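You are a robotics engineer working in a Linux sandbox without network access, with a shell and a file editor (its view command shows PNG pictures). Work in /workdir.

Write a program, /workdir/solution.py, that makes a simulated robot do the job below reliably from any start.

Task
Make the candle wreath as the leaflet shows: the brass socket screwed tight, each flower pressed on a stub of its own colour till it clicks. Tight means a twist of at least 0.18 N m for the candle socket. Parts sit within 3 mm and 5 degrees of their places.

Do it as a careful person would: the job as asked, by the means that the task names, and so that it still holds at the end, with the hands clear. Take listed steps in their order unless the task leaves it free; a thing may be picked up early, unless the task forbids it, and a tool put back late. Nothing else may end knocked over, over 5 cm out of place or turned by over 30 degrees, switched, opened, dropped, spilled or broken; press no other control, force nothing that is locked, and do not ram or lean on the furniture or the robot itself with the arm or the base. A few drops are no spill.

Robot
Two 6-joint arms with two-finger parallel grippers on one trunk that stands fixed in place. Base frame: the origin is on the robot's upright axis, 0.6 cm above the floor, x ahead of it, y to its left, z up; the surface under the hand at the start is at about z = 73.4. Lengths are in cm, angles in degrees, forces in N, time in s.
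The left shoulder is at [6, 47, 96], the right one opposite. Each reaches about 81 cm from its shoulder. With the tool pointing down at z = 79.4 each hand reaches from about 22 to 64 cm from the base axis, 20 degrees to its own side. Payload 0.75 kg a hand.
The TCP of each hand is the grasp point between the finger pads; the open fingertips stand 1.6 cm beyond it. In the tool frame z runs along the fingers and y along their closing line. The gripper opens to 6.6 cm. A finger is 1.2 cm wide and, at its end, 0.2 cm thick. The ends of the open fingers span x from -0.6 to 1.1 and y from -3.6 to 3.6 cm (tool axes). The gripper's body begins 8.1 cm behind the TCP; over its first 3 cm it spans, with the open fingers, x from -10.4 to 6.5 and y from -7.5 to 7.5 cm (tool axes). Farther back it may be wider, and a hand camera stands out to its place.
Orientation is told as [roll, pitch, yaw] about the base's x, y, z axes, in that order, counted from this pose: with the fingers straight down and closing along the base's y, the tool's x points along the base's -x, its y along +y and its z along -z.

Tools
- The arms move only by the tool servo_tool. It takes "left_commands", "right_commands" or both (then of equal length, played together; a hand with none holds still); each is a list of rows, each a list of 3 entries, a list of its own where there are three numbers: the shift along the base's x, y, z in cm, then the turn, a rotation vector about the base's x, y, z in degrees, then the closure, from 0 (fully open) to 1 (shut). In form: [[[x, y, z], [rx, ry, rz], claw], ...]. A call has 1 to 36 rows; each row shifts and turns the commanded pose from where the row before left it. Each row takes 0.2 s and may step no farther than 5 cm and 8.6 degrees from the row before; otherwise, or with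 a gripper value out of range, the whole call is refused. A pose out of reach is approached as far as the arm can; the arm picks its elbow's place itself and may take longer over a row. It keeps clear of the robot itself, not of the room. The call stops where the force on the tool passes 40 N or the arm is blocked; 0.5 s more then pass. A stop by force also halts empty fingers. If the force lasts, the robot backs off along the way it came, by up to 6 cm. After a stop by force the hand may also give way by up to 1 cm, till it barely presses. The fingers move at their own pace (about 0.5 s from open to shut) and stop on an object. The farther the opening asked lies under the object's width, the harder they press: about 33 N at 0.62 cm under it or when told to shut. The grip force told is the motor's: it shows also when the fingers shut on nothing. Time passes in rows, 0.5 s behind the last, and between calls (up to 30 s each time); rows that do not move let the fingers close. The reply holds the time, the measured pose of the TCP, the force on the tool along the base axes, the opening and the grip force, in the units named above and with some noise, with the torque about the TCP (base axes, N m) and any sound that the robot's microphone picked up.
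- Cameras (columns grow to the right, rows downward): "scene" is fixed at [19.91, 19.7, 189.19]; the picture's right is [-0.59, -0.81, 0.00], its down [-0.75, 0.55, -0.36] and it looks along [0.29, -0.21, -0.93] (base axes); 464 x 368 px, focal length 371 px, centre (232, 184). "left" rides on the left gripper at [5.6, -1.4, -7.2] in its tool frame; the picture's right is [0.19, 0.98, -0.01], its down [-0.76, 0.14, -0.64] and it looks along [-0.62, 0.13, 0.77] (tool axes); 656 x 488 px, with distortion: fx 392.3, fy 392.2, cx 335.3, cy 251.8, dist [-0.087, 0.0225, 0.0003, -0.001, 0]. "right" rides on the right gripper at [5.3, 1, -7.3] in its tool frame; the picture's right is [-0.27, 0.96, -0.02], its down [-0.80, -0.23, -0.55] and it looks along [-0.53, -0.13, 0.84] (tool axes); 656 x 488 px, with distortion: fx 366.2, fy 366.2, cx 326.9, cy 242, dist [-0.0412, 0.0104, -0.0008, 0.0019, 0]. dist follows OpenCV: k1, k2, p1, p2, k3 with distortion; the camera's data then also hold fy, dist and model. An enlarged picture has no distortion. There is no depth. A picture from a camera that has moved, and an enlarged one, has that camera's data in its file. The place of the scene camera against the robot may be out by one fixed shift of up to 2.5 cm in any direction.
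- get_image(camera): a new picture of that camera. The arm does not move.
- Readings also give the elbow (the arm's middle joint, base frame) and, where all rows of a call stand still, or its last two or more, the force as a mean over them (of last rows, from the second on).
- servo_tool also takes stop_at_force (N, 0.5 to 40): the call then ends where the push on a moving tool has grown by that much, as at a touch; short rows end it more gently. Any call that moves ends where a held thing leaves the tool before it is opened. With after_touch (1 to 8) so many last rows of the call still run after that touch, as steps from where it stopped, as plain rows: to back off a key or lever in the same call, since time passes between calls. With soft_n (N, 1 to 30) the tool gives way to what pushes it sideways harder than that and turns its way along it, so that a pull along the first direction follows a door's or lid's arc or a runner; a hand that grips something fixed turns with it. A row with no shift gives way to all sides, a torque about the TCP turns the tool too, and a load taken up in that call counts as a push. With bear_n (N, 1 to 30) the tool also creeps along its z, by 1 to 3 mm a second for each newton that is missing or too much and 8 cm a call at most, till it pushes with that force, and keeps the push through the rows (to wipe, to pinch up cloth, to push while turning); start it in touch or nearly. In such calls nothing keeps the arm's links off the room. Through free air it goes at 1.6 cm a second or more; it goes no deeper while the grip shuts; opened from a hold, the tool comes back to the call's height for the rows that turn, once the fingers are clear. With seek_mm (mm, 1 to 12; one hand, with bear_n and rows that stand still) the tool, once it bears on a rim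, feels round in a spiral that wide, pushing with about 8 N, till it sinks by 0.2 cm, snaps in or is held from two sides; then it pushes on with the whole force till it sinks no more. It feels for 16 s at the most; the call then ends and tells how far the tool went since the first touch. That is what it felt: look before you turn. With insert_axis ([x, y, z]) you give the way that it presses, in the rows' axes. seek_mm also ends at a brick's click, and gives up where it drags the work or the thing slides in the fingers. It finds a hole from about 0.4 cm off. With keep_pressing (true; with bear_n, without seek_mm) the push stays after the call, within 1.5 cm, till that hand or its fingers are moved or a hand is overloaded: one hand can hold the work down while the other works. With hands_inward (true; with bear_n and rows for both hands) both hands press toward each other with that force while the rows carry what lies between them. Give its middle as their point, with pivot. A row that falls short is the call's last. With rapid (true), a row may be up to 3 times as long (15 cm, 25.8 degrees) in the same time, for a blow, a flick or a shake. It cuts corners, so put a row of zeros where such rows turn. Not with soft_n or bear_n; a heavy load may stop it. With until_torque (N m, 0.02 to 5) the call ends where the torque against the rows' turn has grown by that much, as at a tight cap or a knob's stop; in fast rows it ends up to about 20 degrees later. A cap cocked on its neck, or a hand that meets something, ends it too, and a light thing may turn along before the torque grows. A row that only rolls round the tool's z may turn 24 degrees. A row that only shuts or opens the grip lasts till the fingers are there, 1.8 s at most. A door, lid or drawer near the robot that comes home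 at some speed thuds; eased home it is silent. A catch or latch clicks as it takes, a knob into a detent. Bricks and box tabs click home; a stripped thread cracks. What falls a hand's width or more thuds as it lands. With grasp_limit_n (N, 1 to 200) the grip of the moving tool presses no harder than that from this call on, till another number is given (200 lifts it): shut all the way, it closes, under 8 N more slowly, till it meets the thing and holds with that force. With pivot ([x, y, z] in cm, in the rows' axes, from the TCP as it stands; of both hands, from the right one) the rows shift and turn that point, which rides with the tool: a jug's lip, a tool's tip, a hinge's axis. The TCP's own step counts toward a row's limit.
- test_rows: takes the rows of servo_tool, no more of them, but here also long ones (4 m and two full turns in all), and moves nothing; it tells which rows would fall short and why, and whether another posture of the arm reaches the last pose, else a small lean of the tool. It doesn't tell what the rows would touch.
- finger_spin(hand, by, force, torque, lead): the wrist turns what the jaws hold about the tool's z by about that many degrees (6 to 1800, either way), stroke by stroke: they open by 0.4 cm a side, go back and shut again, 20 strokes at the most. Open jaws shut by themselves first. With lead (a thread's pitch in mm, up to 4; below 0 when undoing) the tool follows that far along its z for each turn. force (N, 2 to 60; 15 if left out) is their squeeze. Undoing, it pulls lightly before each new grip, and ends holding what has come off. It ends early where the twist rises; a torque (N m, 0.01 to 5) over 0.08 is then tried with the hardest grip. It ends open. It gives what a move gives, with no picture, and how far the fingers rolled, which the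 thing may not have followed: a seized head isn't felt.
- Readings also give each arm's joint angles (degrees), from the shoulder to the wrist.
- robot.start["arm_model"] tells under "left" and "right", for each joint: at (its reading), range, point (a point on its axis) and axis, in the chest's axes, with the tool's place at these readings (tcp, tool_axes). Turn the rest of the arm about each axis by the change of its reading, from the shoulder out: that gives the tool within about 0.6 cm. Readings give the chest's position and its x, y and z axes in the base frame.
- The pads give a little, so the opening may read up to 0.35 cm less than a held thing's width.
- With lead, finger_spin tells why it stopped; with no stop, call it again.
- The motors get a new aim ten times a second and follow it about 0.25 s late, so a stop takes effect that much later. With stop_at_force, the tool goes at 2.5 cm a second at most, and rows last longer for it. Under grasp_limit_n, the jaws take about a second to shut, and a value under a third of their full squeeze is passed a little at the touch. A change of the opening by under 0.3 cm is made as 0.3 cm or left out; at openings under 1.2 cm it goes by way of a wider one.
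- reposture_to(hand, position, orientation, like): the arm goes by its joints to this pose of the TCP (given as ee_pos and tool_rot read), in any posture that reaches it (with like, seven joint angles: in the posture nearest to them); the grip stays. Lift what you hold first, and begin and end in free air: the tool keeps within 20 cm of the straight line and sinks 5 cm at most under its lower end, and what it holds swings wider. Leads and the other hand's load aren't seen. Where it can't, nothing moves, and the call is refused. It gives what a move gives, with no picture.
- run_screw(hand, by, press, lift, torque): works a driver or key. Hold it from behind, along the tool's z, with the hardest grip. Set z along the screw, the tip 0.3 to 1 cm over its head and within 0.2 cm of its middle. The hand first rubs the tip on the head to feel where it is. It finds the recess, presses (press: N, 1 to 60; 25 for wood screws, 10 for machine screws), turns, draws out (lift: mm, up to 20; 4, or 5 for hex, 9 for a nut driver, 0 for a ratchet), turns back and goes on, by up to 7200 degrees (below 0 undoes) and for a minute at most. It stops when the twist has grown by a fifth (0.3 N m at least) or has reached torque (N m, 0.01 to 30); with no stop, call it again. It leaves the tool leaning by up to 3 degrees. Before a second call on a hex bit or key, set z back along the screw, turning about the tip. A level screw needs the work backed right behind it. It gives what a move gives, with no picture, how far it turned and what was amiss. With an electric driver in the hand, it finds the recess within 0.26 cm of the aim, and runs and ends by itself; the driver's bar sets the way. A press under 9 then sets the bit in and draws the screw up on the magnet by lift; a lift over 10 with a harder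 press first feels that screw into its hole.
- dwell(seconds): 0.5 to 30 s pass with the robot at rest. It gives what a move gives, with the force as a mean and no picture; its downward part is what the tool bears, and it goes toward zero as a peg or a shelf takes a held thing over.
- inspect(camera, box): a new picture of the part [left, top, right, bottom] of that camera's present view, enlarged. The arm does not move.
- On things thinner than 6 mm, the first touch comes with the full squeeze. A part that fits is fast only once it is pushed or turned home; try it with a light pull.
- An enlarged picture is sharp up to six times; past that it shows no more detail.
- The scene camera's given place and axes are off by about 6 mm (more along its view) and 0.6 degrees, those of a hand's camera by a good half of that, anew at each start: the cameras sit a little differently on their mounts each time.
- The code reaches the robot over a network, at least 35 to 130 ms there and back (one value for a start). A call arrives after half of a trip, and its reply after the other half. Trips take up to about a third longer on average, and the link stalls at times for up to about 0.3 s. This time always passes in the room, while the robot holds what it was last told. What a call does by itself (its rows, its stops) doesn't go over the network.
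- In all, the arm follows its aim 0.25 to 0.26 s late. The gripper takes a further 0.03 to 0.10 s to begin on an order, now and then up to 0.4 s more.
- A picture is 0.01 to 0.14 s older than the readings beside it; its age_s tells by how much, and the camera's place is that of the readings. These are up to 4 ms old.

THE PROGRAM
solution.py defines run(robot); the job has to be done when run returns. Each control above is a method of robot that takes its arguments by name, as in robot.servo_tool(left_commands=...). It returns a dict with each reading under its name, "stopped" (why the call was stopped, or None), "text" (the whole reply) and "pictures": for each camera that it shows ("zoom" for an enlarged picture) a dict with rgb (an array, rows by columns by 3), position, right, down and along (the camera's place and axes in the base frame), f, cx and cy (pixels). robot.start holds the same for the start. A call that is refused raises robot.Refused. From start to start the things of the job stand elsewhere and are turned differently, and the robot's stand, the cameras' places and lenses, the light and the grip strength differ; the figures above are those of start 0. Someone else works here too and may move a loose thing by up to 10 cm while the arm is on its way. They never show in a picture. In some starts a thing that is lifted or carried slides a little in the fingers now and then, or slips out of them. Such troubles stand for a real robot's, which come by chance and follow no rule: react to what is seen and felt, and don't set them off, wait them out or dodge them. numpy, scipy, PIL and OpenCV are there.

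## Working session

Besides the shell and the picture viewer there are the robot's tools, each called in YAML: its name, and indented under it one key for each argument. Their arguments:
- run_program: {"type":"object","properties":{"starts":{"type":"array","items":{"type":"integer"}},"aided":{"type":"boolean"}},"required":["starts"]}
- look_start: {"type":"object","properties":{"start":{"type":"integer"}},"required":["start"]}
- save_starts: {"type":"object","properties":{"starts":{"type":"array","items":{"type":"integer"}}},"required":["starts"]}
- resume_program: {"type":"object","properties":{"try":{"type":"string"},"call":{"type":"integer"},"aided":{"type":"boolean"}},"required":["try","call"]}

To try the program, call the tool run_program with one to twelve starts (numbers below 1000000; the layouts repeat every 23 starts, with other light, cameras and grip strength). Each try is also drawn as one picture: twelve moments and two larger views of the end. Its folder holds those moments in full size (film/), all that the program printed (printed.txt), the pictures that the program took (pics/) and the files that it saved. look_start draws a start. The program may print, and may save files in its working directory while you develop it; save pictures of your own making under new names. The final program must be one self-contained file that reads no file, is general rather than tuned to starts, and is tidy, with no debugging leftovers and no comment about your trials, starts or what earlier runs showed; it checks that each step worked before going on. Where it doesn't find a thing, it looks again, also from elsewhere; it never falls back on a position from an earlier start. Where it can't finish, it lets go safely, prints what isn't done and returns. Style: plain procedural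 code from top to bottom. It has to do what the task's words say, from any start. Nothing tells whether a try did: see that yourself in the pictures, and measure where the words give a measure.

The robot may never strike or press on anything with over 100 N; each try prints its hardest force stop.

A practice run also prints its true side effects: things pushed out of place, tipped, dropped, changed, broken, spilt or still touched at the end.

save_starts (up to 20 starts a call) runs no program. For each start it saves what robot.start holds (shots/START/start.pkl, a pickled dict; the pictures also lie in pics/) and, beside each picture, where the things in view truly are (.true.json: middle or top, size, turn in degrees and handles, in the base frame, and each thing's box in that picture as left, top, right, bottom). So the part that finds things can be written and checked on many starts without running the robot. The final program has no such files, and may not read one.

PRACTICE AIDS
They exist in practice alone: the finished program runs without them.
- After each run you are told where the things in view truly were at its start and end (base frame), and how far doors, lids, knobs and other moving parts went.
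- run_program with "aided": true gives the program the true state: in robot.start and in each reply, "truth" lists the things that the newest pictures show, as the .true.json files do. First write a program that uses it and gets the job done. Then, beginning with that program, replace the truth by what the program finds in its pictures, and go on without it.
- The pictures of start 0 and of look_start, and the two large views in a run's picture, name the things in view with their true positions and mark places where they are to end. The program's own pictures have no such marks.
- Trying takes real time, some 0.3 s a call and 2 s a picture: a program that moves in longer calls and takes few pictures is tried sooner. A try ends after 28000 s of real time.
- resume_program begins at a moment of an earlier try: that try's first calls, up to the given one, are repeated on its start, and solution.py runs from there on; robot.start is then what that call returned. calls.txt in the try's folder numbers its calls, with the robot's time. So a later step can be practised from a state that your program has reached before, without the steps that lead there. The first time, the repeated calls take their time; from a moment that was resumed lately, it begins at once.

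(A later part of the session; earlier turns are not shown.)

```bash
cd /workdir && wc -l src/*.py exp/*.py
```

```text
   102 src/10_geometry.py
    89 src/20_solids.py
   104 src/25_models.py
   166 src/30_vision.py
   206 src/40_arms.py
   145 src/45_room.py
   141 src/50_calibration.py
   164 src/60_grips.py
   170 src/62_finding.py
    74 src/65_watching.py
   227 src/70_handling.py
   172 src/80_fitting.py
    97 src/90_main.py
    15 exp/aid.py
    18 exp/base0.py
    77 exp/base1.py
    43 exp/dev.py
    13 exp/e11.py
    12 exp/e12.py
    12 exp/e13.py
    29 exp/e14.py
    53 exp/e15.py
    67 exp/e16.py
    24 exp/e17.py
    26 exp/e18.py
    27 exp/e19.py
    16 exp/e20.py
     2 exp/full.py
    27 exp/trace.py
  2318 total
```

```bash
cd /workdir && cat src/10_geometry.py src/20_solids.py src/25_models.py
```

```text
"""Assemble the candle wreath with two arms.

Lengths are in cm and angles in degrees; poses are 4x4 matrices in the base frame.
"""
import cv2
import numpy as np
from scipy import ndimage
from scipy.optimize import least_squares
from scipy.spatial import ConvexHull, cKDTree
from scipy.spatial.transform import Rotation

# ---------------------------------------------------------------- geometry

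X, Y, Z = np.eye(3)


def unit(v):
    v = np.asarray(v, float)
    return v / np.maximum(np.linalg.norm(v, axis=-1, keepdims=True), 1e-12)


def length(v):
    return np.linalg.norm(v, axis=-1)


def heading(v):
    return np.degrees(np.arctan2(v[1], v[0]))


def toward(angle):
    return np.array([np.cos(np.radians(angle)), np.sin(np.radians(angle)), 0.0])


def wrapped(angle):
    return (angle + 180.0) % 360.0 - 180.0


def angle_between(a, b):
    return np.degrees(np.arccos(np.clip(unit(a) @ unit(b), -1, 1)))


def shift(v):
    pose = np.eye(4)
    pose[:3, 3] = v
    return pose


def turn(vector, about=None):
    """The turn by a rotation vector, about the origin or a given point."""
    pose = np.eye(4)
    pose[:3, :3] = cv2.Rodrigues(np.radians(np.asarray(vector, float)))[0]
    if about is not None:
        pose[:3, 3] = about - pose[:3, :3] @ about
    return pose


def turn_vector(pose):
    return Rotation.from_matrix(pose[:3, :3]).as_rotvec(degrees=True)


def turn_onto(a, b, about=None):
    """The shortest turn that takes direction a to direction b."""
    return turn(unit(np.cross(a, b)) * angle_between(a, b), about)


def twist(six):
    pose = turn(six[3:6])
    pose[:3, 3] = six[:3]
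    return pose


def untwist(pose):
    return np.r_[pose[:3, 3], turn_vector(pose)]


def inverse(pose):
    return np.linalg.inv(pose)


def moved(pose, points):
    return np.asarray(points, float) @ pose[:3, :3].T + pose[:3, 3]


def place(pose):
    return pose[:3, 3].copy()


def standing(position, yaw=0.0):
    return shift(position) @ turn(Z * yaw)


def grid(xs, ys):
    return np.stack(np.meshgrid(xs, ys, [0.0], indexing="ij"), axis=-1).reshape(-1, 3)


def patch(radius, step):
    """Level shifts that fill a circle."""
    steps = np.arange(-np.ceil(radius / step), np.ceil(radius / step) + 1) * step
    shifts = grid(steps, steps)
    return shifts[length(shifts) <= steps[-1]]


# ---------------------------------------------------------------- solids
# A solid holds triangles (for hiding), points on its edges with the normals of the two faces
# that meet there (for outlines), and painted points on its skin (for colour and clearance).

PAINTS = ["wood", "brass", "foot", "green", "pink", "yellow", "purple", "cream", "glass", "other"]


def loft(rings, paints, step=0.3):
    """The solid spanned by polygons of equal corner count; one paint, or one for each band."""
    a = np.asarray(rings, float)
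    b = np.roll(a, -1, axis=1)
    names = [paints] * (len(a) - 1) if isinstance(paints, str) else paints
    paint = np.repeat([PAINTS.index(name) for name in names], a.shape[1]).reshape(len(a) - 1, -1)
    cross = np.cross(b[1:] - a[:-1], a[1:] - b[:-1])
    normal = unit(cross)
    start = np.r_[a[1:-1], a[:-1]].reshape(-1, 3)
    span = np.r_[b[1:-1], a[1:]].reshape(-1, 3) - start
    one = np.r_[normal[:-1], normal].reshape(-1, 3)
    two = np.r_[normal[1:], np.roll(normal, 1, axis=1)].reshape(-1, 3)
    bend = (one * two).sum(1)
    sharp = (bend < 0.6) | np.r_[paint[:-1] != paint[1:], paint < 0].ravel()
    count = np.where(sharp | (bend < 0.9999), np.ceil(length(span) / step - 1e-6), 0).astype(int)
    i = np.repeat(np.arange(len(count)), count)
    along = (np.arange(len(i)) - (np.cumsum(count) - count)[i] + 0.5) / count[i]
    quads = np.stack([a[:-1], b[:-1], b[1:], a[1:]], axis=2).reshape(-1, 4, 3)
    faces = np.r_[quads[:, :3], quads[:, [0, 2, 3]]]
    faces = faces[length(np.cross(faces[:, 1] - faces[:, 0], faces[:, 2] - faces[:, 0])) > 1e-6]
    area = np.cumsum(length(cross).ravel() / 2)
    k = np.arange(int(area[-1] / step ** 2) + 1)
    j = np.searchsorted(area, (k + 0.5) * area[-1] / len(k))
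    u, v = (k * 0.7549 % 1)[:, None], (k * 0.5698 % 1)[:, None]
    q = quads[j]
    skin = (q[:, 0] * (1 - u) + q[:, 1] * u) * (1 - v) + (q[:, 3] * (1 - u) + q[:, 2] * u) * v
    return {"faces": faces, "edge": start[i] + span[i] * along[:, None], "span": span[i] / count[i, None],
            "one": one[i], "two": two[i], "sharp": sharp[i],
            "skin": skin, "normal": normal.reshape(-1, 3)[j], "paint": paint.ravel()[j]}


def lathe(profile, paints, sides=32, step=0.3):
    """A solid of revolution about z from (radius, height) pairs."""
    circle = np.array([toward(360.0 * (k + 0.5) / sides) for k in range(sides)])
    return loft([circle * radius + Z * height for radius, height in profile], paints, step)


def prism(corners, low, high, paint, step=0.3):
    """An upright prism over a convex, counter-clockwise polygon."""
    ring = np.c_[corners, np.zeros(len(corners))]
    middle = np.tile(ring.mean(0), (len(ring), 1))
    return loft([middle + Z * low, ring + Z * low, ring + Z * high, middle + Z * high], paint, step)


def rectangle(x0, x1, y0, y1):
    return np.array([[x0, y0], [x1, y0], [x1, y1], [x0, y1]], float)


def posed(solid, pose):
    out = dict(solid, span=solid["span"] @ pose[:3, :3].T)
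    for key in ("faces", "edge", "skin"):
        out[key] = moved(pose, solid[key])
    for key in ("one", "two", "normal"):
        out[key] = unit(solid[key] @ inverse(pose[:3, :3]))
    return out


def scaled(solid, size):
    return posed(solid, np.diag([size, size, size, 1.0]))


def joined(solids):
    return {key: np.concatenate([solid[key] for solid in solids]) for key in solids[0]}


def hull(points):
    """The convex hull of points: its corners, triangles and bounding planes."""
    found = ConvexHull(points)
    return {"corners": found.points[found.vertices], "faces": found.points[found.simplices],
            "planes": np.unique(found.equations.round(6), axis=0)}


def block(x0, x1, y0, y1, z0, z1):
    return np.array([[x, y, z] for x in (x0, x1) for y in (y0, y1) for z in (z0, z1)], float)


def outermost(points):
    """A few points that span nearly the same hull as all of them."""
    ways = [toward(angle) * np.cos(rise) + Z * np.sin(rise) for angle in range(0, 360, 30) for rise in (-1.2, -0.3, 0.3, 1.2)]
    return points[np.unique((points @ np.transpose(ways)).argmax(0))]


# ---------------------------------------------------------------- the kit, at its nominal size

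BASE_RADIUS, BASE_THICKNESS, STUB_CIRCLE, SLOT_OUT = 12.205, 1.54, 8.02, 11.12
STUB_SHOULDER, STUB_TOP, STUD_TOP, SLOT_TOP = 2.34, 3.47, 1.58, 1.33
RING_FLOOR, SOCKET_FLOOR, CHIMNEY_HEIGHT = 0.22, 1.84, 10.45
STUB_ANGLES = 22.5 + 45.0 * np.arange(8)
BOARD_HALF, BOARD_THICKNESS = np.array([15.03, 43.97]), 1.04


def slot_block(x, y, height):
    steps = [(x, y, 0), (x, y, height), (0.34, 1.045, height), (0.34, 1.045, 0)]
    return loft([np.c_[rectangle(-x, x, -y, y), [z] * 4] for x, y, z in steps], "wood")


def base_disc():
    return lathe([(BASE_RADIUS, -BASE_THICKNESS), (BASE_RADIUS, 0), (0, 0)], "wood", 120, 0.7)


def base_solid():
    """The wooden base; its origin is the foot of the stud and its slot lies toward -x."""
    stub = lathe([(0, 0), (0.48, 0), (0.48, STUB_SHOULDER), (0.3, STUB_SHOULDER), (0.3, 3.23), (0.18, STUB_TOP),
                  (0, STUB_TOP)], "other", 16)
    stud = lathe([(0, 0), (0.35, 0), (0.35, STUD_TOP), (0, STUD_TOP)], "other", 16)
    stubs = [posed(stub, shift(toward(angle) * STUB_CIRCLE)) for angle in STUB_ANGLES]
    return joined([base_disc(), stud, posed(slot_block(0.78, 1.585, SLOT_TOP), shift(-X * SLOT_OUT))] + stubs)


def board_fittings():
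    peg = lathe([(0.28, 0), (0.28, 0.8), (0, 0.8)], "wood", 12)
    cup = lathe([(1.8, 0), (1.8, 1.17), (1.19, 1.17), (1.19, 0)], "wood")
    pegs = [posed(peg, shift([0.49, side * (17.54 + 7.3 * k), 0])) for side in (-1, 1) for k in range(4)]
    return joined(pegs + [posed(cup, shift([-8.52, -18.05, 0])), posed(slot_block(1.1, 1.8, 1.42), shift([-8.5, 36.5, 0]))])


def board_solid():
    """The work board with its pegs and holders; its origin is the middle of its top."""
    x, y = BOARD_HALF
    return joined([prism(rectangle(-x, x, -y, y), -BOARD_THICKNESS, 0, "other", 1.0), board_fittings()])


def leaflet_solid():
    """The leaflet, leaning back behind the board, in the board's frame."""
    card = prism(rectangle(0, 0.4, -21.1, 21.1), 0, 30.2, "other", 0.7)
    return posed(card, shift([15.6, 0, -0.5]) @ turn(Y * 30.3))


def ring_solid():
    profile = [(0.47, RING_FLOOR), (0.47, 0), (2.905, 0), (2.905, RING_FLOOR), (2.905, 1.31), (2.64, 1.31), (2.64, RING_FLOOR)]
    return lathe(profile + profile[:2], ["foot"] * 3 + ["brass"] * 5, 40)


def socket_solid():
    profile = [(0, 1.5), (0.36, 1.5), (0.36, 0), (1.6, 0), (1.6, 1.87), (1.6, 3.66), (1.19, 3.66), (1.19, SOCKET_FLOOR),
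               (0, SOCKET_FLOOR)]
    return lathe(profile, ["foot"] * 4 + ["brass"] * 4, 12)


def arc_solid():
    """A quarter of the wreath; its origin lies under its middle and its outer side toward +x."""
    section = np.array([(6.21, 0), (6.21, 2.1), (9.83, 2.1), (9.83, 0)])
    rings = [section[:, :1] * toward(angle) + section[:, 1:] * Z for angle in np.linspace(-44.2, 44.2, 15)]
    body = loft([np.tile(rings[0].mean(0), (4, 1))] + rings + [np.tile(rings[-1].mean(0), (4, 1))], "green")
    hole = lathe([(0.66, 2.101), (0.56, 2.101), (0.56, 0), (0.66, 0)], "other", 16, 0.2)
    holes = [posed(hole, shift(toward(angle) * STUB_CIRCLE)) for angle in (-22.5, 22.5)]
    return posed(joined([body] + holes), shift(-X * STUB_CIRCLE))


def flower_solid(colour):
    stem = [(0, 1.1), (0.32, 1.1), (0.32, 0), (0.88, 0), (0.92, 1.31), (1.6, 1.69), (1.3, 1.98)]
    petals = [(1.84, 2.23), (1.2, 2.48), (1.76, 2.73), (0.9, 2.77), (1.24, 2.97), (0.616, 2.99)]
    return lathe(stem + petals + [(0.35, 3.18), (0, 3.22)], ["green"] * 6 + [colour] * 6 + ["other"] * 2, 24)


def slab(corners, half, bevel):
    """A piece of the bow: a convex, counter-clockwise polygon in the x-z plane, with bevelled edges."""
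    outer = np.array(corners, float)
    inward = unit(np.roll(outer, -1, 0) - outer)[:, ::-1] * [-1, 1]
    mitre = inward + np.roll(inward, 1, 0)
    inner = outer + bevel * mitre / (mitre * inward).sum(1)[:, None]
    middle = outer * 0 + outer.mean(0)
    layers = [(middle, -half), (inner, -half), (outer, bevel - half), (outer, half - bevel), (inner, half), (middle, half)]
    return posed(loft([np.c_[ring, [y] * len(ring)] for ring, y in layers], "purple", 0.25), turn(X * 90))


def bow_solid():
    wing = slab([(0.5, 2.9), (2.56, 2.26), (3.0, 3.38), (2.56, 4.6), (0.5, 3.75)], 0.515, 0.13)
    tail = slab([(0.5, 1.87), (1.02, 1.13), (2.07, 1.2), (0.5, 3.14)], 0.27, 0.02)
    knot = [(0.48, 1.1), (0.68, 1.35), (0.68, 3.8), (0.48, 4.05)]
    knot = slab(knot + [(-x, z) for x, z in knot[::-1]], 0.6, 0.2)
    steps = [(0, 0, 0), (0.87, 0.19, 0), (1.005, 0.313, 0.14), (1.005, 0.313, 1.09), (0, 0, 1.09)]
    tab = loft([np.c_[rectangle(-x, x, -y, y), [z] * 4] for x, y, z in steps], "purple", 0.2)
    return joined([knot, tab] + [posed(piece, turn(Z * angle)) for piece in (wing, tail) for angle in (0, 180)])


def candle_solid():
    body = [(0, 0), (0.98, 0), (1.105, 0.12), (1.105, 5.95), (0.915, 6.18), (0.2, 6.18)]
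    return lathe(body + [(0.457, 6.8), (0.11, 7.98), (0, 7.98)], ["cream"] * 5 + ["brass"] * 3, 24)


def chimney_solid():
    profile = [(2.27, CHIMNEY_HEIGHT), (2.27, 0), (2.5, 0), (2.5, CHIMNEY_HEIGHT)]
    return lathe(profile + profile[:2], "glass", 40)
```

```bash
cd /workdir && cat src/30_vision.py src/40_arms.py
```

```text
# ---------------------------------------------------------------- fitting solids to pictures
# A view holds a picture ("rgb"), its camera's pose and pinhole ("f", "c") and the triangles of
# whatever is known to stand in the way ("screens").


def as_view(picture):
    pose = shift(picture["position"])
    axes = np.array([picture["right"], picture["down"], picture["along"]], float).T
    pose[:3, :3] = Rotation.from_matrix(axes).as_matrix()
    return {"rgb": np.asarray(picture["rgb"], np.uint8), "pose": pose, "f": float(picture["f"]),
            "c": np.array([picture["cx"], picture["cy"]], float) - 0.5, "screens": np.zeros((0, 3, 3))}


def project(view, points):
    local = (np.asarray(points, float) - view["pose"][:3, 3]) @ view["pose"][:3, :3]
    return view["f"] * local[..., :2] / np.maximum(local[..., 2:], 1e-3) + view["c"]


def on_level(view, pixels, height):
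    """Where the rays through these pixels meet a level plane."""
    flat = (np.asarray(pixels, float) - view["c"]) / view["f"]
    rays = np.concatenate([flat, np.ones_like(flat[..., :1])], axis=-1) @ view["pose"][:3, :3].T
    eye = place(view["pose"])
    return eye + rays * (height - eye[2]) / np.minimum(rays[..., 2:], -1e-3)


def in_picture(view, pixels, border=2):
    rows, columns = view["rgb"].shape[:2]
    return np.all((pixels >= border) & (pixels <= [columns - 1 - border, rows - 1 - border]), axis=-1)


def sample(image, pixels):
    count = pixels.size // 2
    values = cv2.remap(image, np.resize(pixels.astype(np.float32), (count // 256 + 1, 256, 2)), None, cv2.INTER_LINEAR)
    return values.reshape(-1, *image.shape[2:])[:count].reshape(pixels.shape[:-1] + image.shape[2:])


def hidden(eye, points, faces, slack=0.12):
    """Which points lie behind any of the triangles."""
    if not len(faces) or not len(points):
        return np.zeros(len(points), bool)
    rays = points - eye
    rays = rays * (1 - slack / length(rays))[:, None]
    corners = faces - eye
    middle = corners.mean(1)
    radius = length(corners - middle[:, None]).max(1)
    axis = unit(unit(rays).mean(0))
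    cone = np.arccos(np.clip((unit(rays) @ axis).min(), -1, 1))
    spread = np.where(radius < length(middle), np.arcsin(np.minimum(radius / length(middle), 1)), np.pi)
    a, b, c = corners[np.arccos(np.clip(unit(middle) @ axis, -1, 1)) < cone + spread].transpose(1, 0, 2)
    volume = (np.cross(a, b) * c).sum(1)
    volume = np.where(np.abs(volume) < 1e-9, 1e-9, volume)[:, None]
    rays = rays.astype(np.float32)
    u, v, w = (rays @ (np.cross(p, q) / volume).T.astype(np.float32) for p, q in ((b, c), (c, a), (a, b)))
    return ((u > 0) & (v > 0) & (w > 0) & (u + v + w > 1)).any(1)


def outline(solid, pose, view):
    """The visible edge points of a solid, with their normals in the picture and their lengths."""
    eye = moved(inverse(pose), place(view["pose"]))
    look = unit(eye - solid["edge"])
    one, two = (look * solid["one"]).sum(1), (look * solid["two"]).sum(1)
    i = np.flatnonzero((one * two < 0) | (solid["sharp"] & (one > 0.08) & (two > 0.08)))
    i = i[in_picture(view, project(view, moved(pose, solid["edge"][i])))]
    i = i[~hidden(eye, solid["edge"][i] + 0.02 * unit(solid["one"][i] + solid["two"][i]), solid["faces"])]
    i = i[~hidden(place(view["pose"]), moved(pose, solid["edge"][i]), view["screens"])]
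    points = moved(pose, solid["edge"][i])
    run = project(view, points + 0.01 * solid["span"][i] @ pose[:3, :3].T) - project(view, points)
    weight = length(np.cross(solid["span"][i], look[i])) * np.where(one[i] * two[i] < 0, 1.0, 0.6)
    return points, unit(run[:, ::-1] * [1, -1]), np.minimum(weight, 0.3)


def close_up(view, points, margin, detail):
    """The part of a view around these points, at no more than detail pixels a cm, with its edge maps."""
    per_cm = view["f"] / length(points.mean(0) - place(view["pose"]))
    pixels = project(view, points)
    size = np.array(view["rgb"].shape[1::-1])
    low = np.clip(pixels.min(0) - margin * per_cm - 6, 0, size - 16).astype(int)
    high = np.clip(pixels.max(0) + margin * per_cm + 6, low + 16, size).astype(int)
    rgb = view["rgb"][low[1]:high[1], low[0]:high[0]]
    factor = min(1.0, max(detail / per_cm, 8 / (high - low).min()))
    if factor < 1:
        rgb = cv2.resize(rgb, None, fx=factor, fy=factor, interpolation=cv2.INTER_AREA)
    lab = cv2.cvtColor(rgb.astype(np.float32) / 255, cv2.COLOR_RGB2Lab) * np.float32([0.7, 1, 1])
    lab = cv2.GaussianBlur(lab, (0, 0), 0.7)
    gx, gy = cv2.Scharr(lab, cv2.CV_32F, 1, 0) / 32, cv2.Scharr(lab, cv2.CV_32F, 0, 1) / 32
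    xx, yy, xy = (gx * gx).sum(2), (gy * gy).sum(2), (gx * gy).sum(2)
    edges = np.dstack([xx - yy, 2 * xy])
    faint = np.float32(np.clip(8 * np.percentile(xx + yy, 30), 0.3, 1.5))
    return dict(view, rgb=rgb, f=view["f"] * factor, c=(view["c"] - low + 0.5) * factor - 0.5,
                per_cm=per_cm * factor, edges=edges, ways=edges / (xx + yy + faint)[..., None])


def edge_response(field, pixels, normals):
    """How much of an edge with these normals the field has at these pixels (points by trials)."""
    value = sample(field, pixels)
    nx, ny = normals[:, :1], normals[:, 1:]
    return value[..., 0] * (nx * nx - ny * ny) + value[..., 1] * 2 * nx * ny


def sweep(view, solid, pose, shifts):
    """How well a solid's outline lies on the picture's edges, for each of these shifts."""
    points, normals, weight = outline(solid, pose, view)
    if len(points) < 5:
        return np.zeros(len(shifts))
    return weight @ edge_response(view["ways"], project(view, points[:, None] + shifts), normals) / weight.sum()


def edges_near(view, pixels, normals, reach):
    """The offsets along the normals at which the picture has edges, and how clear these are."""
    steps = np.arange(-np.ceil(reach) - 1, np.ceil(reach) + 1.1, 0.5)
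    across = pixels[:, None] + steps[None, :, None] * normals[:, None]
    height = ndimage.gaussian_filter1d(np.sqrt(np.maximum(edge_response(view["edges"], across, normals), 0)), 1.0)
    left, mid, right = height[:, :-2], height[:, 1:-1], height[:, 2:]
    clear = np.maximum(edge_response(view["ways"], across[:, 1:-1], normals), 0) ** 2 * ((mid > left) & (mid >= right))
    clear *= np.minimum(1, 2.5 * mid / (ndimage.maximum_filter1d(mid, 15) + 1e-6)) ** 2
    offsets = steps[1:-1] + np.clip(0.25 * (right - left) / np.maximum(2 * mid - left - right, 1e-6), -0.25, 0.25)
    top = np.argsort(-clear, axis=1)[:, :5]
    return np.take_along_axis(offsets, top, 1), np.take_along_axis(clear, top, 1)


def fit(solid, pose, views, spread, frame=None, reach=0.4, detail=45, expected=None):
    """Refine a solid's pose on the edges of the views.

    spread tells how far it may lie from the expected pose: three shifts and three turns in the axes of
    frame and, if given, a change of size. reach is how far the outline may be off at first.
    Returns the pose, the share of the outline found in each view and the covariance in frame's axes.
    """
    spread = np.maximum(np.r_[spread, 0.0][:7], 1e-6)
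    frame = shift(place(pose)) if frame is None else frame
    back = inverse(frame)
    state = np.zeros(7) if expected is None else np.r_[untwist(back @ pose @ inverse(expected) @ frame), 0]
    corners = solid["skin"][::max(1, len(solid["skin"]) // 200)]
    shares, stiffness = np.zeros(len(views)), np.diag(spread ** -2.0)
    while True:
        last = reach * detail <= 3.01
        terms = []
        for k, whole in enumerate(views):
            view = close_up(whole, moved(pose, corners), 2 * reach + 0.4, min(detail, max(14, 7 / reach)))
            points, normals, weight = outline(solid, pose, view)
            if len(points) < 5:
                continue
            pixels = project(view, points)
            width = max(reach * view["per_cm"], 2.5)
            local = moved(back, points)
            nudged = [moved(twist(step), local) for step in np.eye(6) * 1e-3] + [local * 1.001]
            slope = np.array([((project(view, moved(frame, p)) - pixels) * normals).sum(1) * 1e3 for p in nudged]).T
            terms.append((k, slope, *edges_near(view, pixels, normals, 1.5 * width), weight, width))
        change = np.zeros(7)
        for blur in np.geomspace(0.7, 0.3, 8):
            stiffness, pull = np.diag(spread ** -2.0), -state / spread ** 2
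            for k, slope, offsets, clear, weight, width in terms:
                miss = (offsets - (slope @ change)[:, None]) / width
                match = clear * np.exp(-0.5 * (miss / blur) ** 2)
                match *= (weight / (match.sum(1) + 0.15) / (blur * width) ** 2 * 3)[:, None]
                stiffness = stiffness + slope.T @ (slope * match.sum(1)[:, None])
                pull = pull + slope.T @ (match * offsets).sum(1)
                shares[k] = weight @ (np.sqrt(clear) * np.exp(-2 * miss ** 2)).max(1) / weight.sum()
            change = np.linalg.solve(stiffness, pull)
        state += change
        pose = frame @ twist(change) @ np.diag([1 + change[6]] * 3 + [1]) @ back @ pose
        if last:
            return pose, shares, np.linalg.inv(stiffness)[:6, :6]
        reach = max(reach / 2, 3 / detail)


# ---------------------------------------------------------------- the arms
# Joint angles run from the waist to the wrist. "q" are the true ones; the motors read q - zero.

SIDES = {"left": -1, "right": 1}
SHOULDERS = {"left": shift([6, 47, 96]), "right": shift([6, -47, 96])}
UPPER_ARM, FOREARM, HAND_LENGTH = np.array([6.0, 0.0, 30.0]), 30.0, 19.98
FINGERS_DOWN = np.diag([-1.0, 1, -1, 1])
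JOINTS_LOW, JOINTS_HIGH = np.array([-120, -50, 24, -140, 16, -165]), np.array([120, 68.5, 150, 140, 120, 165])
SAG, DEAD_BAND = np.array([0, 1.1, 0.45, 0, 0.1, 0]), np.array([0.14, 0.8, 0.2, 0.1, 0.03, 0.05])
STIFFNESS = np.array([120, 255, 227, 65, 120, 30])
OPENING, FINGERTIP = 6.6, np.array([0.33, 0.0, 1.47])
FINGER_SECTIONS = [(-8.1, -2.4, 2.4, 0.6, 2.9), (-5.0, -2.9, 2.5, 0.55, 2.9), (-3.0, -1.76, 1.71, 0.43, 2.12),
                   (1.47, -0.17, 0.83, 0.0, 0.15)]
FINGER_RINGS = np.array([np.c_[rectangle(*section[1:]), [section[0]] * 4] for section in FINGER_SECTIONS])
FINGERS = {side: [hull(rings.reshape(-1, 3) * [1, side, 1]) for rings in (FINGER_RINGS[:3], FINGER_RINGS[2:])]
           for side in (-1, 1)}
LINK_HULLS = [[hull(block(-3, 9, -5.5, 5.5, 0, 33))],
              [hull(block(-3, 3, -5.5, 5.5, -3, 9)), hull(block(-2.8, 2.8, -3.8, 3.8, 9, 33))],
              [hull(block(-2.5, 2.5, -7.8, 7.8, -11.5, -7.8)), hull(block(-3.6, 3.6, -4.5, 4.5, -23, -10.4)),
               hull(block(-10.8, -3, -2.6, 2.6, -15, -9.3))]]
CAMERA_HULL = hull(block(-1.3, 1.3, -1.3, 1.3, -2.4, -0.05))


class Trouble(Exception):
    """A step that did not work."""


def links(q):
    """The poses of upper arm, forearm and tool against the shoulder."""
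    upper = turn(Z * q[0]) @ turn(Y * q[1])
    fore = upper @ shift(UPPER_ARM) @ turn(Y * q[2]) @ turn(Z * q[3])
    return upper, fore, fore @ shift(Z * FOREARM) @ turn(Y * q[4]) @ turn(Z * q[5]) @ shift(Z * HAND_LENGTH)


def joints_for(tools):
    """The joint angles for tool poses given against the shoulder; too far a pose gets a straight arm."""
    x, y, z = np.moveaxis(tools[..., :3, 3] - HAND_LENGTH * tools[..., :3, 2], -1, 0)
    far, upper, crank = np.sqrt(x * x + y * y + z * z), length(UPPER_ARM), np.arctan2(UPPER_ARM[0], UPPER_ARM[2])
    waist = np.arctan2(y, x)
    shoulder = np.arccos(z / far) - np.arccos(np.clip((far ** 2 + upper ** 2 - FOREARM ** 2) / (2 * far * upper), -1, 1))
    elbow = np.arccos(np.clip((far ** 2 - upper ** 2 - FOREARM ** 2) / (2 * upper * FOREARM), -1, 1))
    slope = shoulder + elbow
    along = np.stack([np.cos(waist) * np.sin(slope), np.sin(waist) * np.sin(slope), np.cos(slope)], axis=-1)
    across = np.stack([-np.sin(waist), np.cos(waist), 0 * waist], axis=-1)
    m = np.stack([np.cross(across, along), across, along], axis=-2) @ tools[..., :3, :3]
    wrist = [np.arctan2(m[..., 1, 2], m[..., 0, 2]), np.arccos(np.clip(m[..., 2, 2], -1, 1)),
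             np.arctan2(m[..., 2, 1], -m[..., 2, 0])]
    return np.degrees(np.stack([waist, shoulder - crank, elbow + crank] + wrist, axis=-1))


def tool_at(arm, q):
    return arm["mount"] @ links(q)[2]


def reach(arm, tools):
    return joints_for(inverse(arm["mount"]) @ tools)


def in_range(q, slack=0):
    return np.all((q >= JOINTS_LOW - slack) & (q <= JOINTS_HIGH + slack), axis=-1)


def parked(arm):
    return np.array([85.0 * SIDES[arm["hand"]], -25, 115, 0, 90, 0])


def other(job, arm):
    return next(each for each in job["arms"] if each is not arm)


def nearest_arm(job, point):
    return min(job["arms"], key=lambda arm: length(place(arm["mount"]) - point))


def fingertips(width):
    """The ends of the fingers as a solid in the tool frame."""
    rings = np.r_[FINGER_RINGS[2:], [np.tile(FINGER_RINGS[-1].mean(0), (4, 1))]] + Y * width / 2
    return joined([loft((rings * [1, side, 1])[:, ::side], "other", 0.1) for side in (-1, 1)])


def arm_hulls(arm, q, width):
    """The convex pieces of an arm, each with its pose; the fingers come first."""
    frames = [arm["mount"] @ frame for frame in links(q)]
    fingers = [(piece, frames[2] @ shift(Y * side * width / 2)) for side in (-1, 1) for piece in FINGERS[side]]
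    body = [(piece, frame) for pieces, frame in zip(LINK_HULLS, frames) for piece in pieces]
    return fingers + body + [(CAMERA_HULL, frames[2] @ arm["eye"])]


def new_arm(robot, hand):
    model = robot.start["arm_model"][hand]
    tool = shift(robot.start[hand + "_ee_pos"])
    tool[:3, :3] = Rotation.from_matrix(np.transpose(model["tool_axes"])).as_matrix()
    lens = as_view(robot.start["pictures"][hand])
    eye = inverse(tool) @ lens["pose"]
    return {"hand": hand, "mount": SHOULDERS[hand], "zero": np.zeros(6), "lens": lens, "eye": eye, "told_eye": eye,
            "aim": joints_for(inverse(SHOULDERS[hand]) @ tool) - SAG, "way": np.zeros(6),
            "claw": 0.0, "load": None, "grip": None, "booked": []}


def listen(job, reply):
    job["heard"] += " ".join(line for line in reply["text"].splitlines() if line.startswith("heard"))


def take_readings(job, reply):
    job["reply"] = reply
    listen(job, reply)
    for arm in job["arms"]:
        hand = arm["hand"]
        tool = shift(reply[hand + "_ee_pos"])
        tool[:3, :3] = Rotation.from_euler("xyz", reply[hand + "_tool_rot"], degrees=True).as_matrix()
        arm["read"] = joints_for(inverse(SHOULDERS[hand]) @ tool @ FINGERS_DOWN)
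        arm["q"] = arm["read"] + arm["zero"]
        arm["tool"] = tool_at(arm, arm["q"])
        arm["width"] = reply[hand + "_gripper_width"]
        arm["force"] = np.array(reply.get(hand + "_mean force", reply[hand + "_contact_force"]))
        arm["twist"] = reply[hand + "_moment"][2]
        if arm["load"]:
            arm["load"]["pose"] = arm["tool"] @ arm["grip"]


def rows_between(arm, start, end, pace):
    """Rows that take the aim along a straight line in joint space, by up to pace degrees each."""
    count = int(np.abs(end - start)[:5].max() / pace) + 1
    while True:
        tools = [links(q)[2] for q in np.linspace(start, end, count + 1)]
        steps = [(place(b) - place(a), turn_vector(b @ inverse(a))) for a, b in zip(tools, tools[1:])]
        if all(length(step) < 4.9 and length(spin) < 8.5 for step, spin in steps):
            return [[step.tolist(), spin.tolist(), arm["claw"]] for step, spin in steps]
        count += 1


def steer(job, arm, aims, pace, rest=0, **options):
    """Send the motors through these aims. Tells whether the whole way was played."""
    rows = []
    for aim in aims:
        aim = np.minimum(np.maximum(aim, JOINTS_LOW - 6), JOINTS_HIGH + [6, 1.3, 6, 6, 5, 6])
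        rows += rows_between(arm, arm["aim"], aim, pace)
        arm["aim"] = aim
    rows += [[[0, 0, 0], [0, 0, 0], arm["claw"]]] * rest
    for first in range(0, len(rows), 36):
        reply = job["robot"].servo_tool(**{arm["hand"] + "_commands": rows[first:first + 36]}, **options)
        take_readings(job, reply)
        stopped = reply["stopped"] or "out of reach" in reply["text"]
        if stopped:
            arm["aim"] = arm["read"] - SAG
        if arm["load"] and arm["width"] < 0.35:
            lost, arm["load"] = arm["load"], None
            raise Trouble("the %s has slipped out of the fingers" % lost["kind"])
        if stopped:
            return False
    return True


def glide(job, arm, path, pace=7.0, rest=0, learn=0.7, **options):
    """Move through true joint angles. The aim leads by sag and friction; a miss in free air corrects it."""
    aims, last = [], arm["q"]
    for q in path:
        way = np.where(np.abs(q - last) > 0.06, np.sign(q - last), arm["way"])
        if way[1] != arm["way"][1]:
            aims.append(last - arm["zero"] - SAG + way * DEAD_BAND)
        aims.append(q - arm["zero"] - SAG + way * DEAD_BAND)
        arm["way"], last = way, q
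    done = steer(job, arm, aims, pace, rest, **options)
    if done:
        arm["aim"] = arm["aim"] - learn * np.clip(last - arm["q"], -1.5, 1.5)
    return done


def set_jaws(arm, width):
    """The jaws go to this width with the next move."""
    arm["claw"] = float(np.clip(1 - width / OPENING, 0, 1))


def line(start, end, step):
    """Poses along a straight line."""
    way, spin = place(end) - place(start), turn_vector(end @ inverse(start))
    shares = np.linspace(0, 1, int(max(length(way), length(spin) / 4) / step) + 2)[1:]
    return np.array([shift(way * share) @ turn(spin * share, place(start)) @ start for share in shares])


def move(job, arm, goal, step=1.0, learn=0.7):
    """Take the tool along a straight line."""
    path = reach(arm, line(arm["tool"], goal, step))
    if not in_range(path[-1], 5):
        raise Trouble("the %s arm does not reach its goal" % arm["hand"])
    return glide(job, arm, path, rest=1, learn=learn)


def raised(arm, q, height=5.0):
    """The posture with the tool about this much higher, by the shoulder alone."""
    return q - np.eye(6)[1] * np.degrees(height / length((place(tool_at(arm, q)) - place(arm["mount"]))[:2]))


def work_jaws(job, arm, width, force=200):
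    set_jaws(arm, width)
    steer(job, arm, [], 1, rest=2, grasp_limit_n=force)


def push(job, arm, goal, point, force, **options):
    """Keep the tool at the goal and press down at a point, by setting each soft joint's aim beyond it."""
    q = reach(arm, goal)
    local = moved(inverse(goal), point)
    drops = np.array([point[2] - moved(tool_at(arm, q + step), local)[2] for step in np.eye(6) * 0.1]) / 0.1
    return glide(job, arm, [q + force * drops * np.degrees(1) ** 2 / 100 / STIFFNESS], 0.6, 2, 0, **options)
```

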